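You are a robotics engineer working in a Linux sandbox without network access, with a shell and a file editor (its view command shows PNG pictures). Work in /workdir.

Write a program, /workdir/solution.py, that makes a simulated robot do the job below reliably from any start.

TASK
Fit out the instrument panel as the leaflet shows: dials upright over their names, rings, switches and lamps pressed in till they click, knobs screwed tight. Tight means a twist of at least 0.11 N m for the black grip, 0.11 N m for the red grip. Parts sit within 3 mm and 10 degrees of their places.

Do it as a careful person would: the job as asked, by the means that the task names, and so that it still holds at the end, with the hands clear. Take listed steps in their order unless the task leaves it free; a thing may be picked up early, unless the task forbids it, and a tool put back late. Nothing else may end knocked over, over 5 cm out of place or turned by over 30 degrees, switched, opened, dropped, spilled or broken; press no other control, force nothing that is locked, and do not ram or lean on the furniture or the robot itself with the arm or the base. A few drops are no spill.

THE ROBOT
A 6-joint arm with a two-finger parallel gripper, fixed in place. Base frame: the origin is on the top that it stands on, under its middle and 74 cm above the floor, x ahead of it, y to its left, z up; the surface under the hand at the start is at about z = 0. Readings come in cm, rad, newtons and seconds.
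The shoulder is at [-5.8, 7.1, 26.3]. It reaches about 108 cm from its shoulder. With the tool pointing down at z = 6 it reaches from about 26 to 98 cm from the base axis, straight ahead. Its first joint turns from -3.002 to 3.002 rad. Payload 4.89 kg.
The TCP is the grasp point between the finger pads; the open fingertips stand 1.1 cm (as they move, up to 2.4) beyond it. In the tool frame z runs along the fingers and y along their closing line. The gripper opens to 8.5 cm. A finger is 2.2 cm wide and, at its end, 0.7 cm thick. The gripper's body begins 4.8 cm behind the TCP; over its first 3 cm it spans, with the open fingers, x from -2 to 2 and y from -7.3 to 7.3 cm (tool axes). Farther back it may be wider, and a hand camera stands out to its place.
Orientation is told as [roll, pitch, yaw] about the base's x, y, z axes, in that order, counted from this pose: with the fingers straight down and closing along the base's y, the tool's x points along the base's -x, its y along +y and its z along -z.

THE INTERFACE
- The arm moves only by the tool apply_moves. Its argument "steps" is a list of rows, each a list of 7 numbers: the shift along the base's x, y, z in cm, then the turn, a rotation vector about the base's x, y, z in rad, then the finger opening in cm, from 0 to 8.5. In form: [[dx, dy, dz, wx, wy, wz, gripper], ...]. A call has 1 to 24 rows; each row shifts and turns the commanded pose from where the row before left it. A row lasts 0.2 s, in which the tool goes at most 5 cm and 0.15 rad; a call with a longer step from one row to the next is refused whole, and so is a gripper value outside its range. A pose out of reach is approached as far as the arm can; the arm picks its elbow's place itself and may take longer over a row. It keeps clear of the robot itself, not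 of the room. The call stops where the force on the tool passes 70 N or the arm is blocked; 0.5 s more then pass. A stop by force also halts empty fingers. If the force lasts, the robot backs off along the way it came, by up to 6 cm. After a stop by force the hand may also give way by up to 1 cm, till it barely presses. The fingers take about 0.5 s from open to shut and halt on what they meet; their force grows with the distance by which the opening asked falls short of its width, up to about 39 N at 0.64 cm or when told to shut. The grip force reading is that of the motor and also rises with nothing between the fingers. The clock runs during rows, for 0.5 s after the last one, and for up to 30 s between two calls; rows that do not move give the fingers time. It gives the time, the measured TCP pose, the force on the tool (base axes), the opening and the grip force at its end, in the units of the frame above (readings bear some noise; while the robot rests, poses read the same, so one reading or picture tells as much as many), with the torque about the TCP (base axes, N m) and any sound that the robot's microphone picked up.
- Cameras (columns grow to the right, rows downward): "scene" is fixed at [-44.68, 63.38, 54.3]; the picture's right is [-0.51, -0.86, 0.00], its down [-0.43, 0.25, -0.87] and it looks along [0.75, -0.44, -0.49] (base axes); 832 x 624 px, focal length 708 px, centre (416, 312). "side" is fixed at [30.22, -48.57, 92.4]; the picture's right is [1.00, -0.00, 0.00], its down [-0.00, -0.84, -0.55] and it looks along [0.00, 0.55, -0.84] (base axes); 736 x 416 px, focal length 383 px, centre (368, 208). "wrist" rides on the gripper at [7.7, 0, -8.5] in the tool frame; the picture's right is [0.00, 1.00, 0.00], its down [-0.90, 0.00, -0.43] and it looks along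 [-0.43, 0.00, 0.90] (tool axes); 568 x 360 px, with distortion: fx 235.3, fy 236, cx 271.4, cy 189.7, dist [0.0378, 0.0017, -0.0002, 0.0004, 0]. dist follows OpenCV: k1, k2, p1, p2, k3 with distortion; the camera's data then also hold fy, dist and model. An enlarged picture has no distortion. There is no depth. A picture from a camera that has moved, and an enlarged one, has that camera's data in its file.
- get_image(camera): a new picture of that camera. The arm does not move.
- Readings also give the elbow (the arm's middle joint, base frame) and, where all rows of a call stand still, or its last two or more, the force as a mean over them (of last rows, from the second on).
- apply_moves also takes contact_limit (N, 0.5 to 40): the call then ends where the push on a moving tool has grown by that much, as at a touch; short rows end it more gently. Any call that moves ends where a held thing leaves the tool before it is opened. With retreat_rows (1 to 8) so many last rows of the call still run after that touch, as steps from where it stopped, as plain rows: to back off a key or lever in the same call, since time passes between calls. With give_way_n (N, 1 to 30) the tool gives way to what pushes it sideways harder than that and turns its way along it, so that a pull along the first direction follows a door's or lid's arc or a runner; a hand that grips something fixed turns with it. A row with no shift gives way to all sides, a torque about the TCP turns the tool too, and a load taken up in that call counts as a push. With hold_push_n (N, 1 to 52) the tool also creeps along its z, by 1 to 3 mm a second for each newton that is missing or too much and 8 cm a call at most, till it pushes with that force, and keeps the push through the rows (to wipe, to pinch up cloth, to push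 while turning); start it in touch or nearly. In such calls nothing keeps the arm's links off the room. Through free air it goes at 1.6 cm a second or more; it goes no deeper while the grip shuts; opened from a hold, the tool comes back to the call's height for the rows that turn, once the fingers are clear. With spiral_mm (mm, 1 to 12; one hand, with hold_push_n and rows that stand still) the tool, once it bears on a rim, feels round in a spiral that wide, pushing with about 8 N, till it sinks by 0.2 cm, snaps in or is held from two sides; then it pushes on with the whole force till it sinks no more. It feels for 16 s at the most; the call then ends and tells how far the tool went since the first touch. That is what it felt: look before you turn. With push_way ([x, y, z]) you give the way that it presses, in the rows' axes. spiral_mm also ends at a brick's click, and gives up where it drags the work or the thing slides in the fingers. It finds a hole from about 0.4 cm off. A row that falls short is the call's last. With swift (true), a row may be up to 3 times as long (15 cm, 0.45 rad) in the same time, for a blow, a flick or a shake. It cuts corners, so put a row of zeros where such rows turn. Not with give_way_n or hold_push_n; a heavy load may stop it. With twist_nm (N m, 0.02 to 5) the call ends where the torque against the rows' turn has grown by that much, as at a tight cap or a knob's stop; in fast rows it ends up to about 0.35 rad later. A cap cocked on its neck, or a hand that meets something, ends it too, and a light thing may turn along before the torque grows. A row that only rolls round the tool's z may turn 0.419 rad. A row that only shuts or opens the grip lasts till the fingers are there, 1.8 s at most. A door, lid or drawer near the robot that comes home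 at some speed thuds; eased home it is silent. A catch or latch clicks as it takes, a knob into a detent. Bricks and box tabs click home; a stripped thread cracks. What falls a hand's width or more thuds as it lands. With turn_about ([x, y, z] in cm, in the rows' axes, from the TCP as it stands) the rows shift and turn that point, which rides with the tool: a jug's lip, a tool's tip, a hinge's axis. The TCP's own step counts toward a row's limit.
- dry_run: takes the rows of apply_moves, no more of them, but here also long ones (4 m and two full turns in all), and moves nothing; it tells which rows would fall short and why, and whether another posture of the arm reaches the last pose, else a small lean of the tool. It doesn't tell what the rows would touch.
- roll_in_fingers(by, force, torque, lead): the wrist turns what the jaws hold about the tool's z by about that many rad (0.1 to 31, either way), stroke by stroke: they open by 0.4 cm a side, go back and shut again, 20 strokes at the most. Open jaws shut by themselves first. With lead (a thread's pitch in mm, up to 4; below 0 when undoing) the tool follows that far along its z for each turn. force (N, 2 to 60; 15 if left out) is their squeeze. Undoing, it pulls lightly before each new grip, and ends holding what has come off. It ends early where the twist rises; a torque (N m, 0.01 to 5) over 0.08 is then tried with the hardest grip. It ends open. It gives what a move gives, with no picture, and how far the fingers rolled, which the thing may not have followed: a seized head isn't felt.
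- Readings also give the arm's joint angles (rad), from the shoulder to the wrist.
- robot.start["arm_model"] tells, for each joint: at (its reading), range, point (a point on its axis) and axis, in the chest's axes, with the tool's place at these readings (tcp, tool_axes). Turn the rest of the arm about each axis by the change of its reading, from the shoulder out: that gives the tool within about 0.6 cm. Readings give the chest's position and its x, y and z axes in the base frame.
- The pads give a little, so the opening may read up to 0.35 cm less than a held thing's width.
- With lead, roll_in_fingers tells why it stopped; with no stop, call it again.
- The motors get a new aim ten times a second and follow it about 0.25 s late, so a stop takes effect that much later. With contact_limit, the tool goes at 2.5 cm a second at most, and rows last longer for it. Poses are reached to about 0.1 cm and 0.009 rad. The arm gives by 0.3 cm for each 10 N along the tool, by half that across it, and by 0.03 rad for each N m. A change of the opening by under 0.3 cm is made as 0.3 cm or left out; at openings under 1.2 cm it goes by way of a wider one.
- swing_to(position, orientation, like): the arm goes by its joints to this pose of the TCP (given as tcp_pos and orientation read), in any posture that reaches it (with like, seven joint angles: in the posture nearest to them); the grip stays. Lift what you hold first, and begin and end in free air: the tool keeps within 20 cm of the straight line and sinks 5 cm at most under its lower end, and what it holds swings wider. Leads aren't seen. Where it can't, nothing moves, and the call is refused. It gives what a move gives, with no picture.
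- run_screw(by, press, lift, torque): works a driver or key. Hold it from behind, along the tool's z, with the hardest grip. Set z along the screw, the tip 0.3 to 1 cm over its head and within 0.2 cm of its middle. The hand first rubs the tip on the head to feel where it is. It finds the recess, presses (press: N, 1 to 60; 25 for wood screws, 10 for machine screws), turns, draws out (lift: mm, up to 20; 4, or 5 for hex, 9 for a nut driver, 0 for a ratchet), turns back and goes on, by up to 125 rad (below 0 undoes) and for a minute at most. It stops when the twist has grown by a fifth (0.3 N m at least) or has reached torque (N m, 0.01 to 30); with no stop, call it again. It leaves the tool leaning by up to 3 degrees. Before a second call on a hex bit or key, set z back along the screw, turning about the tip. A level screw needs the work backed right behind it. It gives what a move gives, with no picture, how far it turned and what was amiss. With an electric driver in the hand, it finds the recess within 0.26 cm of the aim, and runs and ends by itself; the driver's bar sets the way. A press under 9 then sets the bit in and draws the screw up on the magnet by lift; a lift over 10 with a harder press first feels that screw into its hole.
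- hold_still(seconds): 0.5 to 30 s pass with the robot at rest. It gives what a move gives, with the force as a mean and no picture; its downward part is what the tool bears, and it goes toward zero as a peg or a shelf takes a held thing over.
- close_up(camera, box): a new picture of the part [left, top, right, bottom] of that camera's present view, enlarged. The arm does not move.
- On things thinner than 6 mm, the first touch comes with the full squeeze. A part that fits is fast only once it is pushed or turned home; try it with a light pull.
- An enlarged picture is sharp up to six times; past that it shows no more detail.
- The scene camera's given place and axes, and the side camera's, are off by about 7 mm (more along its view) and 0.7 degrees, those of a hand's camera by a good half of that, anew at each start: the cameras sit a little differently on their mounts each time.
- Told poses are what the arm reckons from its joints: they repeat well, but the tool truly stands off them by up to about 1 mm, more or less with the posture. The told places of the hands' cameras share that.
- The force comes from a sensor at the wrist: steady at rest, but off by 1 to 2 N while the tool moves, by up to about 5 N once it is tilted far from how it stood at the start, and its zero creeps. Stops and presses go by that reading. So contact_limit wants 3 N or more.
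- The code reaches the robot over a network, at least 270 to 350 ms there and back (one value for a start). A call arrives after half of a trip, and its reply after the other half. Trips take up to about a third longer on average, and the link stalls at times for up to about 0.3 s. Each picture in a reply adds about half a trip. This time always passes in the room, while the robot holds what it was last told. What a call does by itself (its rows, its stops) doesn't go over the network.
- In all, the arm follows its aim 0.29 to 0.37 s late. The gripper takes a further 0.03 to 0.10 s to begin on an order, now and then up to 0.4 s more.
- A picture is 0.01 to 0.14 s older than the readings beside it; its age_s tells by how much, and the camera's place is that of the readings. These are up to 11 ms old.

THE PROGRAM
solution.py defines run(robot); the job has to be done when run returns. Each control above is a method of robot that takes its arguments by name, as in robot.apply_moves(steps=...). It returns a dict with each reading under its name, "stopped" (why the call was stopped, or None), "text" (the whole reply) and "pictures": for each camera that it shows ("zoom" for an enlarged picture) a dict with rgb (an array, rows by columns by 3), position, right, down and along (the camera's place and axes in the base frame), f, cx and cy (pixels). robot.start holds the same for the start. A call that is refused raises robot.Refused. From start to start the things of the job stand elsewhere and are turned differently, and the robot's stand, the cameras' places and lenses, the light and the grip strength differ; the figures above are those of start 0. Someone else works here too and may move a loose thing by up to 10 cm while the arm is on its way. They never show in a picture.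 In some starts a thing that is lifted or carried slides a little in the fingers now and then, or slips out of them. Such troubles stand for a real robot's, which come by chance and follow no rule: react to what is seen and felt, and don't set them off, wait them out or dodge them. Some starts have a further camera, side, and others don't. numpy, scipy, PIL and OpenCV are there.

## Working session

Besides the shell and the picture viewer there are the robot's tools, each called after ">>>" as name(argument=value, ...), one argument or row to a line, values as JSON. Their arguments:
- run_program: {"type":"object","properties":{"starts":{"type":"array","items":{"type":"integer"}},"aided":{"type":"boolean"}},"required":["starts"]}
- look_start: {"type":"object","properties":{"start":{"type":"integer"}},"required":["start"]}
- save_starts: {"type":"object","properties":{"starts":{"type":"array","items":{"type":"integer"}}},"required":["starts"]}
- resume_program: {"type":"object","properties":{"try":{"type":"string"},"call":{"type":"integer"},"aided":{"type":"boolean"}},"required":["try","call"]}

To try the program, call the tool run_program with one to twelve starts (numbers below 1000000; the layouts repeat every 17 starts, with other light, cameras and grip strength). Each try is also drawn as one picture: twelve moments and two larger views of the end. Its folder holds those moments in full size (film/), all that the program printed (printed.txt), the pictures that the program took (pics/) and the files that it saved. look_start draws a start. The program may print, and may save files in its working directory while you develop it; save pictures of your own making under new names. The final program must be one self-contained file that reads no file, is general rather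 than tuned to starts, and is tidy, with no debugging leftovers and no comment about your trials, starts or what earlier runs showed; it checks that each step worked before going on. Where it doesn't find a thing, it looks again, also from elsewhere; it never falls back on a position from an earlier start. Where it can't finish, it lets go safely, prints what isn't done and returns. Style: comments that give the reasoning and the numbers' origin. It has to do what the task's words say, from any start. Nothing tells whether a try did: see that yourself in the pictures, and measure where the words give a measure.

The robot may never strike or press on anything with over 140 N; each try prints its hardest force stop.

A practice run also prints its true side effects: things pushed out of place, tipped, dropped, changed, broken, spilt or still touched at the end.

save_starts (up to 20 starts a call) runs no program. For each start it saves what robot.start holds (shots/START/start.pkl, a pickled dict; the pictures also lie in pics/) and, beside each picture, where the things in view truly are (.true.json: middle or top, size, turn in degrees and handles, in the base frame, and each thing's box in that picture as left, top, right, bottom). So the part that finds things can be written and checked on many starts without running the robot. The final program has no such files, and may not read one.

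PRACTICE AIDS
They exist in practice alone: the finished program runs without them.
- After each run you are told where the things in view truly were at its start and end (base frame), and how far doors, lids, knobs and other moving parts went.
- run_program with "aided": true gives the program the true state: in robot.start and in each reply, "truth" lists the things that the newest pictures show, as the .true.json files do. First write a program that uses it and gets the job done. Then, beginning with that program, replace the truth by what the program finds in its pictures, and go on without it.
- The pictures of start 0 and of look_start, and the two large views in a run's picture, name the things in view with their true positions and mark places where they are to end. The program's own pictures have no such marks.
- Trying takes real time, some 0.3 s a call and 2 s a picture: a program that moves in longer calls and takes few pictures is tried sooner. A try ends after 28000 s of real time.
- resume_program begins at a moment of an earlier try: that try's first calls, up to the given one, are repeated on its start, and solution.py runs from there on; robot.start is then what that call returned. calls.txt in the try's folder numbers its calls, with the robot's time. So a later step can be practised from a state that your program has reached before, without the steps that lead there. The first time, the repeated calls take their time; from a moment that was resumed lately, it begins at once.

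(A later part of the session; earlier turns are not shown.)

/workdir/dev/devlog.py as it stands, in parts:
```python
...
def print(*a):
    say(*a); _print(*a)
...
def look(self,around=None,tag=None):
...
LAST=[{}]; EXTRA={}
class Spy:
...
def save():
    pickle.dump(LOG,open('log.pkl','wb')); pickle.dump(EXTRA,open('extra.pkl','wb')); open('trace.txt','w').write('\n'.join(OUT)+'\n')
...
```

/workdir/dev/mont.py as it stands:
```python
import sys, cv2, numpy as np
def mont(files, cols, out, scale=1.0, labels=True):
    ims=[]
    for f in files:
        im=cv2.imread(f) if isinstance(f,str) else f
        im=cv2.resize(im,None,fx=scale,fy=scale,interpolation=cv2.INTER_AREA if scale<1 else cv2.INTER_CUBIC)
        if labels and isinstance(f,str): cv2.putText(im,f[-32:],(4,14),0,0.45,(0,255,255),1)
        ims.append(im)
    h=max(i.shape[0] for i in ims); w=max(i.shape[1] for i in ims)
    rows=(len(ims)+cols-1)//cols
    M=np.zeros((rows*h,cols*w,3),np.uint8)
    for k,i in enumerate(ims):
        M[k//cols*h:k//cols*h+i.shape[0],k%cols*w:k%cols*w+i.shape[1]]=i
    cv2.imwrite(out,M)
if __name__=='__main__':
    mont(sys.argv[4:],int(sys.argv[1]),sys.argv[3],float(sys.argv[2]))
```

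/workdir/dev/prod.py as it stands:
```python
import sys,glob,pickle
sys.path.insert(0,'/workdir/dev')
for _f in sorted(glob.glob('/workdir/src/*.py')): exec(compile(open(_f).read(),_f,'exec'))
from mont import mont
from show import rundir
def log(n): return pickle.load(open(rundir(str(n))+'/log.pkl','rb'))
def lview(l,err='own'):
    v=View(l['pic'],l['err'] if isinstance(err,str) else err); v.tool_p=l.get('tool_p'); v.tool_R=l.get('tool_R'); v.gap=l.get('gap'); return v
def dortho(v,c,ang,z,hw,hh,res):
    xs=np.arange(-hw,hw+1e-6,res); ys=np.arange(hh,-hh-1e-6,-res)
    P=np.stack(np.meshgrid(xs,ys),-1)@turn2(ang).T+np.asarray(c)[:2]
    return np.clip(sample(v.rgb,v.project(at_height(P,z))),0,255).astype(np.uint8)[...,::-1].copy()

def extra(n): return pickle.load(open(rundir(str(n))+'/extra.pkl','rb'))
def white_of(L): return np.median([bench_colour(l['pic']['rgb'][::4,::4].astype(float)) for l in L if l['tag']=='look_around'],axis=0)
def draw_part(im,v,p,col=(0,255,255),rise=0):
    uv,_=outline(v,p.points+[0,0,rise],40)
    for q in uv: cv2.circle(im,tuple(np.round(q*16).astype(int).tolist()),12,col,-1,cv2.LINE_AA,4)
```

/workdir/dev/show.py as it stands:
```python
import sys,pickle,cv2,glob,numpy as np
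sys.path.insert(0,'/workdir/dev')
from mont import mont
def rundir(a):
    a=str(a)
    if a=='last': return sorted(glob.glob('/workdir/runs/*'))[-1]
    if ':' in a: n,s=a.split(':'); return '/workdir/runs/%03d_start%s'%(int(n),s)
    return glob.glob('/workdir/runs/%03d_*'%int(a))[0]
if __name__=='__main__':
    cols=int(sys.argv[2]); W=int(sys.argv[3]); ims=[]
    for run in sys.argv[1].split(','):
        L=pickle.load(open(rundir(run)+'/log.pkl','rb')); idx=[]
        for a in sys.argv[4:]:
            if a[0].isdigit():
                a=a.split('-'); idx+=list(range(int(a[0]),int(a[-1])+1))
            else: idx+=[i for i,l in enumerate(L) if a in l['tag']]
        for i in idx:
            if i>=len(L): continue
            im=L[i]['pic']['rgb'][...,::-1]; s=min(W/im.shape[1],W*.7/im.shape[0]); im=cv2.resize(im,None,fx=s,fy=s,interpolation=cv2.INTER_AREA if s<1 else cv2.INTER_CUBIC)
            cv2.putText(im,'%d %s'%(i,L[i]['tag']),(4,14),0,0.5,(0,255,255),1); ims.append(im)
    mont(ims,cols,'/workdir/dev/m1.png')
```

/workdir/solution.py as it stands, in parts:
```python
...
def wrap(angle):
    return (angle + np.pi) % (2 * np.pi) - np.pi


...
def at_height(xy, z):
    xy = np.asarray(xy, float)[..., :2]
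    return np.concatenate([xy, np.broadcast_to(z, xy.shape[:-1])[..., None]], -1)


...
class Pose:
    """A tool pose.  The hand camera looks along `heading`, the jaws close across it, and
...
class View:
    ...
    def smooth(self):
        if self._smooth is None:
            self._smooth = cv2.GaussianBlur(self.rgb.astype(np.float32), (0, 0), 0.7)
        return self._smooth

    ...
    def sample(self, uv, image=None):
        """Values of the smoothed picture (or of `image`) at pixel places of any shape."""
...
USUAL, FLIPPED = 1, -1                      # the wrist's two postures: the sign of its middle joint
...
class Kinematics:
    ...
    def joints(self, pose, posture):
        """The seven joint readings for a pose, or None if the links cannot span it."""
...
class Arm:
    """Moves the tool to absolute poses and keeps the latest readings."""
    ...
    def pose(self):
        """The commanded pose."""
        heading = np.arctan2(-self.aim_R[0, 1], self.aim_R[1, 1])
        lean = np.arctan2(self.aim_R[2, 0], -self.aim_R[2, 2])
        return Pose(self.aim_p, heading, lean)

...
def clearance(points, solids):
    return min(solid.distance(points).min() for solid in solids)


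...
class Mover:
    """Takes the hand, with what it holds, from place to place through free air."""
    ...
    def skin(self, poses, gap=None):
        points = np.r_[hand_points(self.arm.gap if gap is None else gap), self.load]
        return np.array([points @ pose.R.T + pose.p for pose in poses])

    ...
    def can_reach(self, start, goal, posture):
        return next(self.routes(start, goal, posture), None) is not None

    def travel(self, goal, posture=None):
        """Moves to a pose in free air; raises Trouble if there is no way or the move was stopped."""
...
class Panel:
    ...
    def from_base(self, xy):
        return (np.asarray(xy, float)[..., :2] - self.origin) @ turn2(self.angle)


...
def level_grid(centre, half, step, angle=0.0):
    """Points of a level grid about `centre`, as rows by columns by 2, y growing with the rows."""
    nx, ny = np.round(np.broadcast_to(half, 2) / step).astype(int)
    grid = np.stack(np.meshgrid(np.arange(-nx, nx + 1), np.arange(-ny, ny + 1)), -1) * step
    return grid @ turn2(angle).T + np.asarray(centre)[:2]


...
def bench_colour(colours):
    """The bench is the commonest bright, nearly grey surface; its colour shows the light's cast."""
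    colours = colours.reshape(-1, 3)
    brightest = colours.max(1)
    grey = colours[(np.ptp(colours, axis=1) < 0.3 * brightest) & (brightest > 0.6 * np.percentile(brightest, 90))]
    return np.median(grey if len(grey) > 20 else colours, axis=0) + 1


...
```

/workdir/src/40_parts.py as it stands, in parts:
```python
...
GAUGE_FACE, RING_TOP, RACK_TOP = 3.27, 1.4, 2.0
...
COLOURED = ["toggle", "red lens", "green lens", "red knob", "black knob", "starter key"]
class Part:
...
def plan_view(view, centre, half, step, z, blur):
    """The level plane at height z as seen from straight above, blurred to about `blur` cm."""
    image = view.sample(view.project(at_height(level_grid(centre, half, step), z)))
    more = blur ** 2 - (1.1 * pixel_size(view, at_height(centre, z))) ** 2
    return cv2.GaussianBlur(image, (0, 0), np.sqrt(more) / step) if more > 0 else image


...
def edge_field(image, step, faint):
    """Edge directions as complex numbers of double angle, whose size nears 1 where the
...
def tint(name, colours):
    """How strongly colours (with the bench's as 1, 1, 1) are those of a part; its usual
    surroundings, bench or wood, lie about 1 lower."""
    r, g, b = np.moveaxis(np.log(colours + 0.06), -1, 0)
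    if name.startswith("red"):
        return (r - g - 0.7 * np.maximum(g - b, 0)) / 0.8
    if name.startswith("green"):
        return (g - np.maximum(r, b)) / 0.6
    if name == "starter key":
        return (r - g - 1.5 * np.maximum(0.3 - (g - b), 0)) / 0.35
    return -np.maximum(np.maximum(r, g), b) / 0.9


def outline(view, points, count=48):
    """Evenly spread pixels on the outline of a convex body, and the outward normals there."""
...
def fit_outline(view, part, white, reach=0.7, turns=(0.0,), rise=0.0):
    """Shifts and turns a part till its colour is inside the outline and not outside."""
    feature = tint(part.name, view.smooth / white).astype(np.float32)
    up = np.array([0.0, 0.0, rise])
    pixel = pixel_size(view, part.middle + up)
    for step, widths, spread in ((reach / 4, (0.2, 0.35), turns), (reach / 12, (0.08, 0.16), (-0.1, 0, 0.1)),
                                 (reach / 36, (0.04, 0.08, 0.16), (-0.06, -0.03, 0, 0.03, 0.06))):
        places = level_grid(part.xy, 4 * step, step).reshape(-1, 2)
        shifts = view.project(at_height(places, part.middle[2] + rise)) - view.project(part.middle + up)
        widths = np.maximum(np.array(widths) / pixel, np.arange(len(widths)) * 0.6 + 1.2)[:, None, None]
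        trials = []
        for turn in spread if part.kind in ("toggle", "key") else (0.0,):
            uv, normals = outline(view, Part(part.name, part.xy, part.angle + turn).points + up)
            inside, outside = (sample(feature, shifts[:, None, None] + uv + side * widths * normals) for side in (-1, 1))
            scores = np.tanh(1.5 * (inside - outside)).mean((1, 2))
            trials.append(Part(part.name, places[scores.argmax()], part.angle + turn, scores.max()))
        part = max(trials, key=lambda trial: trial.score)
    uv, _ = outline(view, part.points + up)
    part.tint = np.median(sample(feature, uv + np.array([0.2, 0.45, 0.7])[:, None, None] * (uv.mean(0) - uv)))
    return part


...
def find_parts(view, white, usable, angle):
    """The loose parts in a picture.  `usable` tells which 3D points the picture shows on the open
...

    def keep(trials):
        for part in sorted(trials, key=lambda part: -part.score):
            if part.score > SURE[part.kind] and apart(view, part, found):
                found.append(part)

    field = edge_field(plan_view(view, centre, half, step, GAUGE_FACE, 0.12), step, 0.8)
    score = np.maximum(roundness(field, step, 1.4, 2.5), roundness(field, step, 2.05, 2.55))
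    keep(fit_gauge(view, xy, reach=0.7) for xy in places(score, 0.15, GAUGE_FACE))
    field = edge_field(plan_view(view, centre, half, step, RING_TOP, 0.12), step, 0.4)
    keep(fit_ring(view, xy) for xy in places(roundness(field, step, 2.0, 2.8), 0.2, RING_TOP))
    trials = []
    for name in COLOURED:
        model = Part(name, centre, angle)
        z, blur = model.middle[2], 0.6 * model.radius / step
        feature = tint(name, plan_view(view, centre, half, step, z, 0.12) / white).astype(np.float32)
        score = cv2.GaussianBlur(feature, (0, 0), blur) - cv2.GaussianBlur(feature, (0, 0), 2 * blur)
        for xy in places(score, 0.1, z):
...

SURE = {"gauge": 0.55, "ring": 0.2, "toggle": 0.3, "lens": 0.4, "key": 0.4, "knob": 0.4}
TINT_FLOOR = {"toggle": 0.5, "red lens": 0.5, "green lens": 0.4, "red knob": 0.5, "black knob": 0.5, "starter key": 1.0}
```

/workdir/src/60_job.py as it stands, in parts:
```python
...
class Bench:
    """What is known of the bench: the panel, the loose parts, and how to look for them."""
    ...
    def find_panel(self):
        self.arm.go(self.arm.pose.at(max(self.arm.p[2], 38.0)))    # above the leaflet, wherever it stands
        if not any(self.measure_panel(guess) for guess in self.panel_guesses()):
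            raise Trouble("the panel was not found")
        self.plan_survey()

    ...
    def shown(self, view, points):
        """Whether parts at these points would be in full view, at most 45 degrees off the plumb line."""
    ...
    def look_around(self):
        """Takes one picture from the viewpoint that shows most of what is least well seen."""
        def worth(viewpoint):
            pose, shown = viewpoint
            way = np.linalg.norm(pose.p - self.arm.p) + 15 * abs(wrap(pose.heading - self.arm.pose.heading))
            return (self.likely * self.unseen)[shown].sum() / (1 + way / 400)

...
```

View /workdir/dev/m1.png

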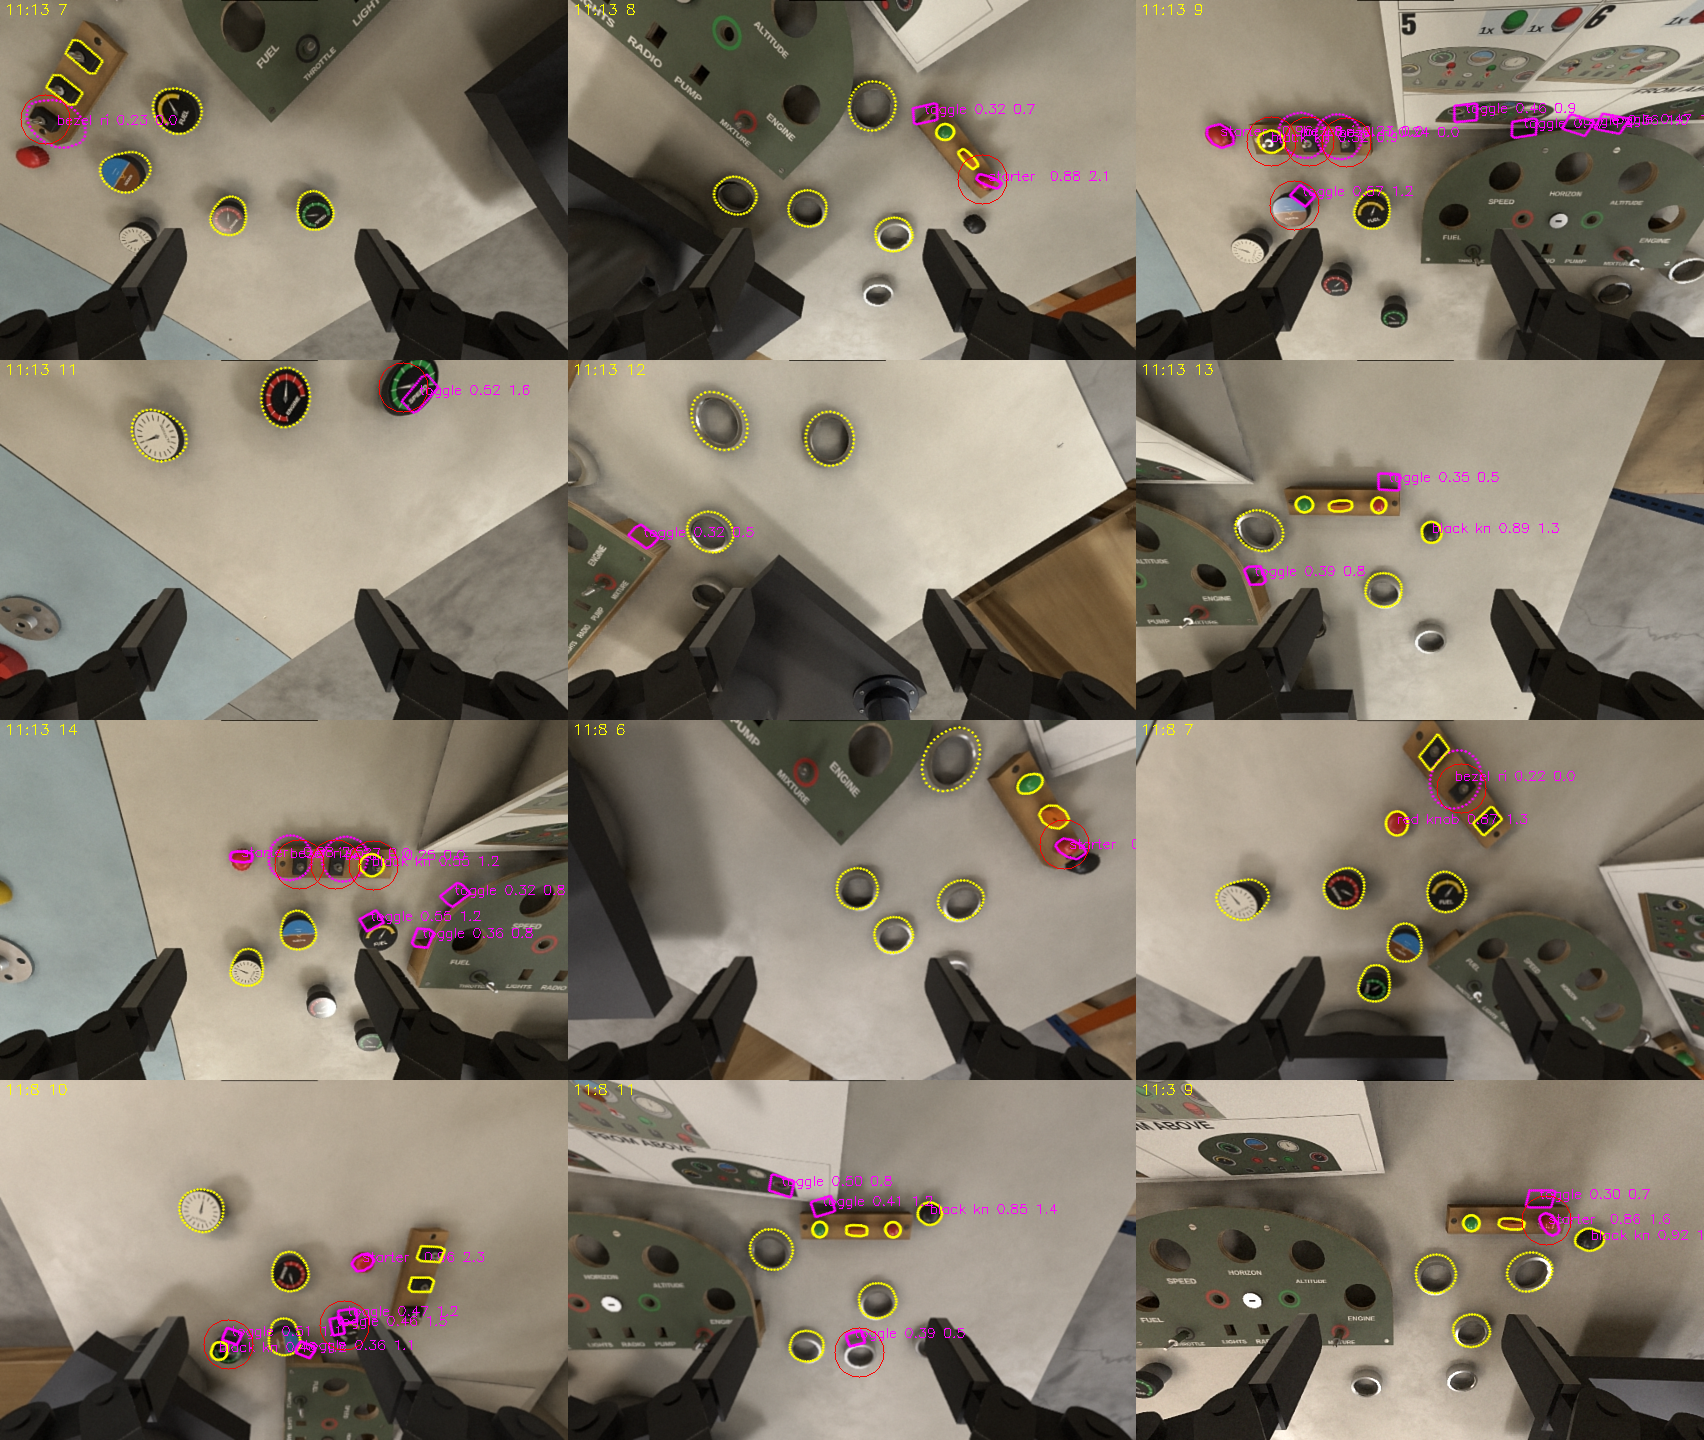

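```bash
cd /workdir && cat > dev/t11.py <<'EOF'
from prod import *
for run in sys.argv[1].split(','):
    L=log(run); W=white_of(L); out=[]
    for l in L:
        if l['tag'] in COLOURED and 'knob' not in l['tag']:
            v=lview(l); t=min([t for t in l['truth'] if t['name']==l['tag']],key=lambda t:np.linalg.norm(t['centre'][:2]-l['tool_p'][:2]))
            p=Part(l['tag'],t['centre'][:2],np.radians(t['yaw'])); uv,n=outline(v,p.points)
            for nm,q in ((l['tag'][:7],uv+0.25*(uv.mean(0)-uv)),('wood',uv+n*8)):
                r,g,b=np.log(v.sample(q)/W+0.06).T
                if nm!='wood' or 'key' in l['tag']: out.append('%s r %.2f rg %.2f gb %.2f'%(nm,np.median(r),np.median(r-g),np.median(g-b)))
    print(run,W,' | '.join(out))
EOF
python3 dev/t11.py 11:13,11:8,11:3
python3 - <<'EOF'
s=open('/workdir/src/40_parts.py').read()
s=s.replace("return (r - g - 1.5 * np.maximum(0.3 - (g - b), 0)) / 0.35","return (r - g - 2.0 * np.maximum(0.5 - (g - b), 0)) / 0.35")
a=s.index("    field = edge_field(plan_view(view, centre, half, step, RING_TOP"); b=s.index("    trials = []\n    for name in COLOURED")
ring=s[a:b]; s=s[:a]+s[b:]; s=s.replace("    keep(trials)\n","    keep(trials)\n"+ring)
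s=s.replace('SURE = {"gauge": 0.55, "ring": 0.2, "toggle": 0.3, "lens": 0.4, "key": 0.4, "knob": 0.4}','SURE = {"gauge": 0.55, "ring": 0.22, "toggle": 0.58, "lens": 0.6, "key": 0.6, "knob": 0.62}')
open('/workdir/src/40_parts.py','w').write(s)
s=open('/workdir/src/60_job.py').read()
s=s.replace('''            way = np.linalg.norm(pose.p - self.arm.p) + 15 * abs(wrap(pose.heading - self.arm.pose.heading))
            return (self.likely * self.unseen)[shown].sum() / (1 + way / 400)''','''            way = abs(self.kin.joints(pose, USUAL) - self.arm.reading["joint angles"]).max()
            return (self.likely * self.unseen)[shown].sum() / (1 + way / 12)''')
open('/workdir/src/60_job.py','w').write(s)
EOF
cat > dev/exp4.py <<'EOF'
def run(robot):
    try: body(Spy(robot))
    finally: save()
def body(robot):
    t0=time.process_time()
    arm=Arm(robot); M=Mover(arm); B=Bench(arm,M)
    B.find_panel(); P=B.panel
    EXTRA['panel']=(B.panel.origin,B.panel.angle)
    T={}; K={}
    for i in range(5):
        v=B.look_around(); W=bench_colour(v.smooth[::4,::4])
        for t in LAST[0]['truth']: T[(t['name'],tuple(np.round(t['centre'])))]=t
        for p in find_parts(v,W,lambda p:B.shown(v,p)&(abs(P.from_base(p)-[0,-8])<[62,30]).all(-1)&(abs(P.from_base(p)[:,0])>20),P.angle):
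            if p.kind=='knob' and p.score>K.get(p.name,{}).get('s',0): K[p.name]=dict(name=p.name,centre=[*p.xy,1],s=p.score)
    rng=np.random.default_rng(int(arm.p[0]*100)%1000)
    things=sorted(list(T.values())+list(K.values()),key=lambda t:B.panel.from_base(t['centre'])[0])
    nt=0
    for t in things:
        if t['name']=='toggle':
            nt+=1
            if nt>2: continue
        c=np.array(t['centre'][:2]); h0=arm.pose.heading+rng.uniform(-0.8,0.8)
        for z,dh in ((11.5,0),(11.5,1),(11.5,-1),(16,0),(16,1),(16,-1),(20,0),(20,2)):
            p=Pose(at_height(c+rng.uniform(-.3,.3,2),z),h0+dh)
            if clearance(M.skin([p]),M.solids)>1 and M.can_reach(arm.pose,p,USUAL):
                try: M.travel(p)
                except Trouble as e: print('trouble',e); continue
                arm.look(at_height(level_grid(c,3.6,3.6),t['centre'][2]),t['name'])
                if 'knob' in t['name']:
                    p=Pose(p.p,p.heading+np.pi)
                    if M.can_reach(arm.pose,p,USUAL): M.travel(p); arm.look(at_height(level_grid(c,3.6,3.6),t['centre'][2]),t['name'])
                break
EOF
cat src/*.py dev/devlog.py dev/exp4.py > solution.py; python3 -c "import solution"
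```

```text
11:13 [169.5 161.5 146.5] toggle r -0.90 rg 0.03 gb 0.01 | green l r -1.08 rg -0.61 gb 0.61 | starter r -0.27 rg 0.61 gb 0.83 | wood r -0.07 rg 0.21 gb 0.34 | red len r -0.06 rg 0.99 gb 0.11
11:8 [162.5 154.  143. ] toggle r -1.15 rg 0.04 gb 0.06 | green l r -1.01 rg -0.77 gb 0.66 | starter r 0.10 rg 0.61 gb 0.95 | wood r -0.33 rg 0.25 gb 0.34 | red len r 0.01 rg 1.00 gb 0.12
11:3 [167.5 156.  142. ] green l r -1.00 rg -0.67 gb 0.63 | starter r 0.11 rg 0.61 gb 0.96 | wood r -0.25 rg 0.25 gb 0.35 | red len r -0.06 rg 1.01 gb 0.13
```

>>> run_program(
  starts=[107,211,316,418,522],
  aided=true,
)

```text
start 107: the program crashed; ended at 209 s after 134 calls; force stops 0; side effects: none; picture: runs/012_start107/film.png
truly, at the start (base frame, cm): fuel gauge middle [37.5, 30.8, 1.7], turned -77.0 degrees; speed gauge middle [15.8, 29.3, 1.7], turned -161.0 degrees; horizon gauge middle [36.9, 40.3, 1.7], turned -89.0 degrees; altitude gauge middle [21.4, 52.2, 1.7], turned -4.0 degrees; engine gauge middle [18.0, 38.5, 1.7], turned -121.0 degrees; starter key middle [43.5, -22.0, 2.6], turned -90.0 degrees; bezel ring middle [18.7, -14.2, 0.8], turned -107.0 degrees; bezel ring middle [24.8, -23.5, 0.8], turned -112.0 degrees; bezel ring middle [24.8, -35.7, 0.8], turned -122.0 degrees; bezel ring middle [33.2, -13.1, 0.8], turned -105.0 degrees; bezel ring middle [35.4, -26.2, 0.8], turned -104.0 degrees; toggle middle [43.5, 46.5, 2.6], turned -90.0 degrees; toggle middle [43.5, 42.0, 2.6], turned -90.0 degrees; toggle middle [43.5, 37.5, 2.6], turned -90.0 degrees; red lens middle [43.5, -26.5, 2.4], turned -90.0 degrees; green lens middle [43.5, -17.5, 2.4], turned -90.0 degrees
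truly, at the end (base frame, cm): fuel gauge middle [37.5, 30.8, 1.7], turned -77.0 degrees; speed gauge middle [15.8, 29.3, 1.7], turned -161.0 degrees; horizon gauge middle [36.9, 40.3, 1.7], turned -89.0 degrees; altitude gauge middle [21.4, 52.2, 1.7], turned -4.0 degrees; engine gauge middle [18.0, 38.5, 1.7], turned -121.0 degrees; starter key middle [43.5, -22.0, 2.6], turned -90.0 degrees; bezel ring middle [18.7, -14.2, 0.8], turned -107.0 degrees; bezel ring middle [24.8, -23.5, 0.8], turned -112.0 degrees; bezel ring middle [24.8, -35.7, 0.8], turned -122.0 degrees; bezel ring middle [33.2, -13.1, 0.8], turned -105.0 degrees; bezel ring middle [35.4, -26.2, 0.8], turned -104.0 degrees; toggle middle [43.5, 46.5, 2.6], turned -90.0 degrees; toggle middle [43.5, 42.0, 2.6], turned -90.0 degrees; toggle middle [43.5, 37.5, 2.6], turned -90.0 degrees; red lens middle [43.5, -26.5, 2.4], turned -90.0 degrees; green lens middle [43.5, -17.5, 2.4], turned -90.0 degrees
panel [33.79521021 10.32310417] 4.713599746370012 [-0.05110042 -0.04043881  0.1960052   0.00521896 -0.00369975 -0.00791695] 0.4151677199805542 6
panel [33.62183446 10.1805765 ] 4.731317932997385 [-0.26721281 -0.15116073  0.11943434  0.00641037  0.00344894 -0.02407526] 0.4889975550122249 6
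panel [33.70485676 10.24970693] 4.718782328857881 [-0.15822055 -0.11632303  0.15311715  0.00498192 -0.00140742 -0.01243199] 0.4431984397854705 6
panel [33.74076288 10.28536062] 4.716088433599001 [-0.11510127 -0.05809688  0.16179782  0.00578251 -0.00243468 -0.00992178] 0.4329446064139942 6
panel [33.71887526 10.24993304] 4.709835052264577 [-0.11542955 -0.08780143  0.15102362  0.00530519 -0.00466439 -0.00446237] 0.4360097323600973 6
panel [33.6605975  10.21291959] 4.73014305546042 [-0.19432609 -0.14628884  0.12985213  0.00441258  0.00102917 -0.02347141] 0.4578896418199419 6
Traceback (most recent call last):
  File "solution.py", line 1155, in run
    try: body(Spy(robot))
         ~~~~^^^^^^^^^^^^
  File "solution.py", line 1160, in body
    B.find_panel(); P=B.panel
    ~~~~~~~~~~~~^^
  File "solution.py", line 1059, in find_panel
    raise Trouble("the panel was not found")
<run_path>.Trouble: the panel was not found

start 211: the program ran to its end; ended at 168 s after 98 calls; force stops 0; side effects: none; picture: runs/012_start211/film.png
truly, at the start (base frame, cm): fuel gauge middle [25.4, 35.5, 1.7], turned -33.0 degrees; speed gauge middle [10.5, 31.1, 1.7], turned -50.0 degrees; horizon gauge middle [7.5, 40.2, 1.7], turned -56.0 degrees; altitude gauge middle [-10.0, 34.3, 1.7], turned -2.0 degrees; engine gauge middle [0.9, 32.8, 1.7], turned -48.0 degrees; starter key middle [60.5, 1.1, 2.6], turned -45.0 degrees; bezel ring middle [34.1, -6.7, 0.8], turned -53.0 degrees; bezel ring middle [42.4, -11.2, 0.8], turned -27.0 degrees; bezel ring middle [50.2, -24.9, 0.8], turned -28.0 degrees; bezel ring middle [47.1, 1.1, 0.8], turned -44.0 degrees; bezel ring middle [58.9, -6.5, 0.8], turned -59.0 degrees; toggle middle [12.0, 49.5, 2.6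], turned -45.0 degrees; toggle middle [15.2, 46.3, 2.6], turned -45.0 degrees; toggle middle [18.4, 43.1, 2.6], turned -45.0 degrees; red lens middle [63.6, -2.1, 2.4], turned -45.0 degrees; green lens middle [57.3, 4.2, 2.4], turned -45.0 degrees
truly, at the end (base frame, cm): fuel gauge middle [25.4, 35.5, 1.7], turned -33.0 degrees; speed gauge middle [10.5, 31.1, 1.7], turned -50.0 degrees; horizon gauge middle [7.5, 40.2, 1.7], turned -56.0 degrees; altitude gauge middle [-10.0, 34.3, 1.7], turned -2.0 degrees; engine gauge middle [0.9, 32.8, 1.7], turned -48.0 degrees; starter key middle [60.5, 1.1, 2.6], turned -45.0 degrees; bezel ring middle [34.1, -6.7, 0.8], turned -53.0 degrees; bezel ring middle [42.4, -11.2, 0.8], turned -27.0 degrees; bezel ring middle [50.2, -24.9, 0.8], turned -28.0 degrees; bezel ring middle [47.1, 1.1, 0.8], turned -44.0 degrees; bezel ring middle [58.9, -6.5, 0.8], turned -59.0 degrees; toggle middle [12.0, 49.5, 2.6], turned -45.0 degrees; toggle middle [15.2, 46.3, 2.6], turned -45.0 degrees; toggle middle [18.4, 43.1, 2.6], turned -45.0 degrees; red lens middle [63.6, -2.1, 2.4], turned -45.0 degrees; green lens middle [57.3, 4.2, 2.4], turned -45.0 degrees
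panel [30.78766947 16.64186512] 5.497599467700242 [-5.19613870e-02  2.89743436e-02  8.81580515e-01 -3.32473729e-03
  1.01289766e-02  5.27270228e-04] 0.9050561797752809 5

start 316: the program ran to its end; ended at 113 s after 80 calls; force stops 0; side effects: none; picture: runs/012_start316/film.png
truly, at the start (base frame, cm): fuel gauge middle [34.6, 73.5, 1.7], turned -68.0 degrees; speed gauge middle [26.7, 75.4, 1.7], turned -93.0 degrees; horizon gauge middle [33.2, 83.2, 1.7], turned -96.0 degrees; altitude gauge middle [26.3, 91.8, 1.7], turned -61.0 degrees; engine gauge middle [15.1, 80.9, 1.7], turned -136.0 degrees; starter key middle [43.5, 18.0, 2.6], turned -90.0 degrees; bezel ring middle [17.9, 25.6, 0.8], turned -111.0 degrees; bezel ring middle [19.8, 15.7, 0.8], turned -109.0 degrees; bezel ring middle [34.4, 5.8, 0.8], turned -91.0 degrees; bezel ring middle [31.8, 24.0, 0.8], turned -63.0 degrees; bezel ring middle [35.6, 14.6, 0.8], turned -86.0 degrees; toggle middle [43.5, 86.5, 2.6], turned -90.0 degrees; toggle middle [43.5, 82.0, 2.6], turned -90.0 degrees; toggle middle [43.5, 77.5, 2.6], turned -90.0 degrees; red lens middle [43.5, 13.5, 2.4], turned -90.0 degrees; green lens middle [43.5, 22.5, 2.4], turned -90.0 degrees
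truly, at the end (base frame, cm): fuel gauge middle [34.6, 73.5, 1.7], turned -68.0 degrees; speed gauge middle [26.7, 75.4, 1.7], turned -93.0 degrees; horizon gauge middle [33.2, 83.2, 1.7], turned -96.0 degrees; altitude gauge middle [26.3, 91.8, 1.7], turned -61.0 degrees; engine gauge middle [15.1, 80.9, 1.7], turned -136.0 degrees; starter key middle [43.5, 18.0, 2.6], turned -90.0 degrees; bezel ring middle [17.9, 25.6, 0.8], turned -111.0 degrees; bezel ring middle [19.8, 15.7, 0.8], turned -109.0 degrees; bezel ring middle [34.4, 5.8, 0.8], turned -91.0 degrees; bezel ring middle [31.8, 24.0, 0.8], turned -63.0 degrees; bezel ring middle [35.6, 14.6, 0.8], turned -86.0 degrees; toggle middle [43.5, 86.5, 2.6], turned -90.0 degrees; toggle middle [43.5, 82.0, 2.6], turned -90.0 degrees; toggle middle [43.5, 77.5, 2.6], turned -90.0 degrees; red lens middle [43.5, 13.5, 2.4], turned -90.0 degrees; green lens middle [43.5, 22.5, 2.4], turned -90.0 degrees
panel [33.5685594  50.02727211] 4.7137444493512834 [-0.12134748 -0.00649647  0.09882841  0.00224143 -0.00332404 -0.00022309] 0.9231685527099464 5

start 418: the program crashed; ended at 126 s after 81 calls; force stops 0; side effects: none; picture: runs/012_start418/film.png
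truly, at the start (base frame, cm): fuel gauge middle [34.6, 73.5, 1.7], turned -68.0 degrees; speed gauge middle [26.7, 75.4, 1.7], turned -93.0 degrees; horizon gauge middle [33.2, 83.2, 1.7], turned -96.0 degrees; altitude gauge middle [26.3, 91.8, 1.7], turned -61.0 degrees; engine gauge middle [15.1, 80.9, 1.7], turned -136.0 degrees; starter key middle [43.5, 18.0, 2.6], turned -90.0 degrees; bezel ring middle [17.9, 25.6, 0.8], turned -111.0 degrees; bezel ring middle [19.8, 15.7, 0.8], turned -109.0 degrees; bezel ring middle [34.4, 5.8, 0.8], turned -91.0 degrees; bezel ring middle [31.8, 24.0, 0.8], turned -63.0 degrees; bezel ring middle [35.6, 14.6, 0.8], turned -86.0 degrees; toggle middle [43.5, 86.5, 2.6], turned -90.0 degrees; toggle middle [43.5, 82.0, 2.6], turned -90.0 degrees; toggle middle [43.5, 77.5, 2.6], turned -90.0 degrees; red lens middle [43.5, 13.5, 2.4], turned -90.0 degrees; green lens middle [43.5, 22.5, 2.4], turned -90.0 degrees
truly, at the end (base frame, cm): fuel gauge middle [34.6, 73.5, 1.7], turned -68.0 degrees; speed gauge middle [26.7, 75.4, 1.7], turned -93.0 degrees; horizon gauge middle [33.2, 83.2, 1.7], turned -96.0 degrees; altitude gauge middle [26.3, 91.8, 1.7], turned -61.0 degrees; engine gauge middle [15.1, 80.9, 1.7], turned -136.0 degrees; starter key middle [43.5, 18.0, 2.6], turned -90.0 degrees; bezel ring middle [17.9, 25.6, 0.8], turned -111.0 degrees; bezel ring middle [19.8, 15.7, 0.8], turned -109.0 degrees; bezel ring middle [34.4, 5.8, 0.8], turned -91.0 degrees; bezel ring middle [31.8, 24.0, 0.8], turned -63.0 degrees; bezel ring middle [35.6, 14.6, 0.8], turned -86.0 degrees; toggle middle [43.5, 86.5, 2.6], turned -90.0 degrees; toggle middle [43.5, 82.0, 2.6], turned -90.0 degrees; toggle middle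 [43.5, 77.5, 2.6], turned -90.0 degrees; red lens middle [43.5, 13.5, 2.4], turned -90.0 degrees; green lens middle [43.5, 22.5, 2.4], turned -90.0 degrees
panel [32.61744348 50.16346169] 4.734591036868335 [ 0.09620802 -0.37576183  0.38735042 -0.01074154 -0.00151954 -0.01893464] 0.4855421686746988 5
panel [32.63115953 50.10124502] 4.706355710846968 [ 0.00713279 -0.29006192  0.39782582 -0.0085109  -0.00736082  0.00841346] 0.484629294755877 5
panel [32.54098361 50.16429067] 4.704175484341452 [ 0.10732158 -0.33027915  0.37722894 -0.00642545 -0.00829286  0.01028904] 0.4843561973525872 5
panel [32.56542052 50.1519079 ] 4.722190766556996 [-0.02779141 -0.31072926  0.37122274 -0.0071012   0.00047096 -0.00592931] 0.4864539434075858 5
Traceback (most recent call last):
  File "solution.py", line 1155, in run
    try: body(Spy(robot))
         ~~~~^^^^^^^^^^^^
  File "solution.py", line 1160, in body
    B.find_panel(); P=B.panel
    ~~~~~~~~~~~~^^
  File "solution.py", line 1059, in find_panel
    raise Trouble("the panel was not found")
<run_path>.Trouble: the panel was not found

start 522: the program ran to its end; ended at 121 s after 84 calls; force stops 0; side effects: none; picture: runs/012_start522/film.png
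truly, at the start (base frame, cm): fuel gauge middle [18.5, 35.4, 1.7], turned -34.0 degrees; speed gauge middle [8.4, 19.0, 1.7], turned -65.0 degrees; horizon gauge middle [10.8, 29.7, 1.7], turned -53.0 degrees; altitude gauge middle [-12.7, 32.2, 1.7], turned 3.0 degrees; engine gauge middle [6.6, 44.2, 1.7], turned -36.0 degrees; starter key middle [60.5, 1.0, 2.6], turned -45.0 degrees; bezel ring middle [38.9, -13.5, 0.8], turned -43.0 degrees; bezel ring middle [48.6, -11.7, 0.8], turned -48.0 degrees; bezel ring middle [63.5, -16.8, 0.8], turned -48.0 degrees; bezel ring middle [48.6, 5.8, 0.8], turned -54.0 degrees; bezel ring middle [54.0, -3.5, 0.8], turned -12.0 degrees; toggle middle [12.0, 49.5, 2.6], turned -45.0 degrees; toggle middle [15.2, 46.3, 2.6], turned -45.0 degrees; toggle middle [18.4, 43.1, 2.6], turned -45.0 degrees; red lens middle [63.6, -2.1, 2.4], turned -45.0 degrees; green lens middle [57.3, 4.2, 2.4], turned -45.0 degrees
truly, at the end (base frame, cm): fuel gauge middle [18.5, 35.4, 1.7], turned -34.0 degrees; speed gauge middle [8.4, 19.0, 1.7], turned -65.0 degrees; horizon gauge middle [10.8, 29.7, 1.7], turned -53.0 degrees; altitude gauge middle [-12.7, 32.2, 1.7], turned 3.0 degrees; engine gauge middle [6.6, 44.2, 1.7], turned -36.0 degrees; starter key middle [60.5, 1.0, 2.6], turned -45.0 degrees; bezel ring middle [38.9, -13.5, 0.8], turned -43.0 degrees; bezel ring middle [48.6, -11.7, 0.8], turned -48.0 degrees; bezel ring middle [63.5, -16.8, 0.8], turned -48.0 degrees; bezel ring middle [48.6, 5.8, 0.8], turned -54.0 degrees; bezel ring middle [54.0, -3.5, 0.8], turned -12.0 degrees; toggle middle [12.0, 49.5, 2.6], turned -45.0 degrees; toggle middle [15.2, 46.3, 2.6], turned -45.0 degrees; toggle middle [18.4, 43.1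, 2.6], turned -45.0 degrees; red lens middle [63.6, -2.1, 2.4], turned -45.0 degrees; green lens middle [57.3, 4.2, 2.4], turned -45.0 degrees
panel [30.72483069 16.51879827] 5.494345531786681 [ 0.08580177 -0.08359201  0.8613844   0.00446812  0.00163031 -0.00141176] 0.8988826815642458 5
```

```bash
cd /workdir; python3 dev/show.py 12:107,12:418 4 440 0-3; cut -c1-150 runs/012_start418/trace.txt | head -14
```

```text
#1 apply find_panel/body t 1.5 p [57.96, 23.76, 38.0] o [0.0, 0.0, 0.0] F [0.3, 0.1, -0.7] T [-0.01, 0.03, 0.0] gap 8.51 0.1 
#3 apply travel/measure_panel t 5.9 p [34.13, 50.39, 27.05] o [0.002, 0.001, -0.037] F [0.8, -0.3, -0.1] T [0.05, 0.1, 0.01] gap 8.51 0.1 
   [pic 0 measure_panel]
   [pic 1 measure_panel]
#7 apply travel/measure_panel t 9.6 p [35.06, 50.39, 15.99] o [0.004, 0.0, 0.033] F [0.4, -0.2, 0.6] T [0.02, 0.06, 0.02] gap 8.51 0.0 
   [pic 2 measure_panel]
#10 apply travel/measure_panel t 14.0 p [32.84, 55.4, 15.04] o [0.0, 0.003, 1.602] F [0.8, -0.5, 0.0] T [0.07, 0.1, 0.04] gap 8.51 0.2 
   [pic 3 measure_panel]
#13 apply travel/measure_panel t 17.4 p [33.01, 50.41, 20.05] o [-0.003, -0.003, 2.433] F [0.1, 0.1, -1.1] T [0.0, 0.04, 0.01] gap 8.51 0.1 
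   [pic 4 measure_panel]
#16 apply travel/measure_panel t 24.0 p [33.24, 46.33, 15.95] o [0.002, 0.002, -0.742] F [0.4, 0.3, 0.3] T [-0.04, 0.06, 0.03] gap 8.51 0.0 
#17 apply travel/measure_panel t 26.4 p [33.26, 45.32, 14.95] o [0.002, 0.002, -1.534] F [0.2, 0.3, 0.2] T [-0.05, 0.03, 0.01] gap 8.51 0.0 
   [pic 5 measure_panel]
panel [32.61744348 50.16346169] 4.734591036868335 [ 0.09620802 -0.37576183  0.38735042 -0.01074154 -0.00151954 -0.01893464] 0.4855421686746988 5
```

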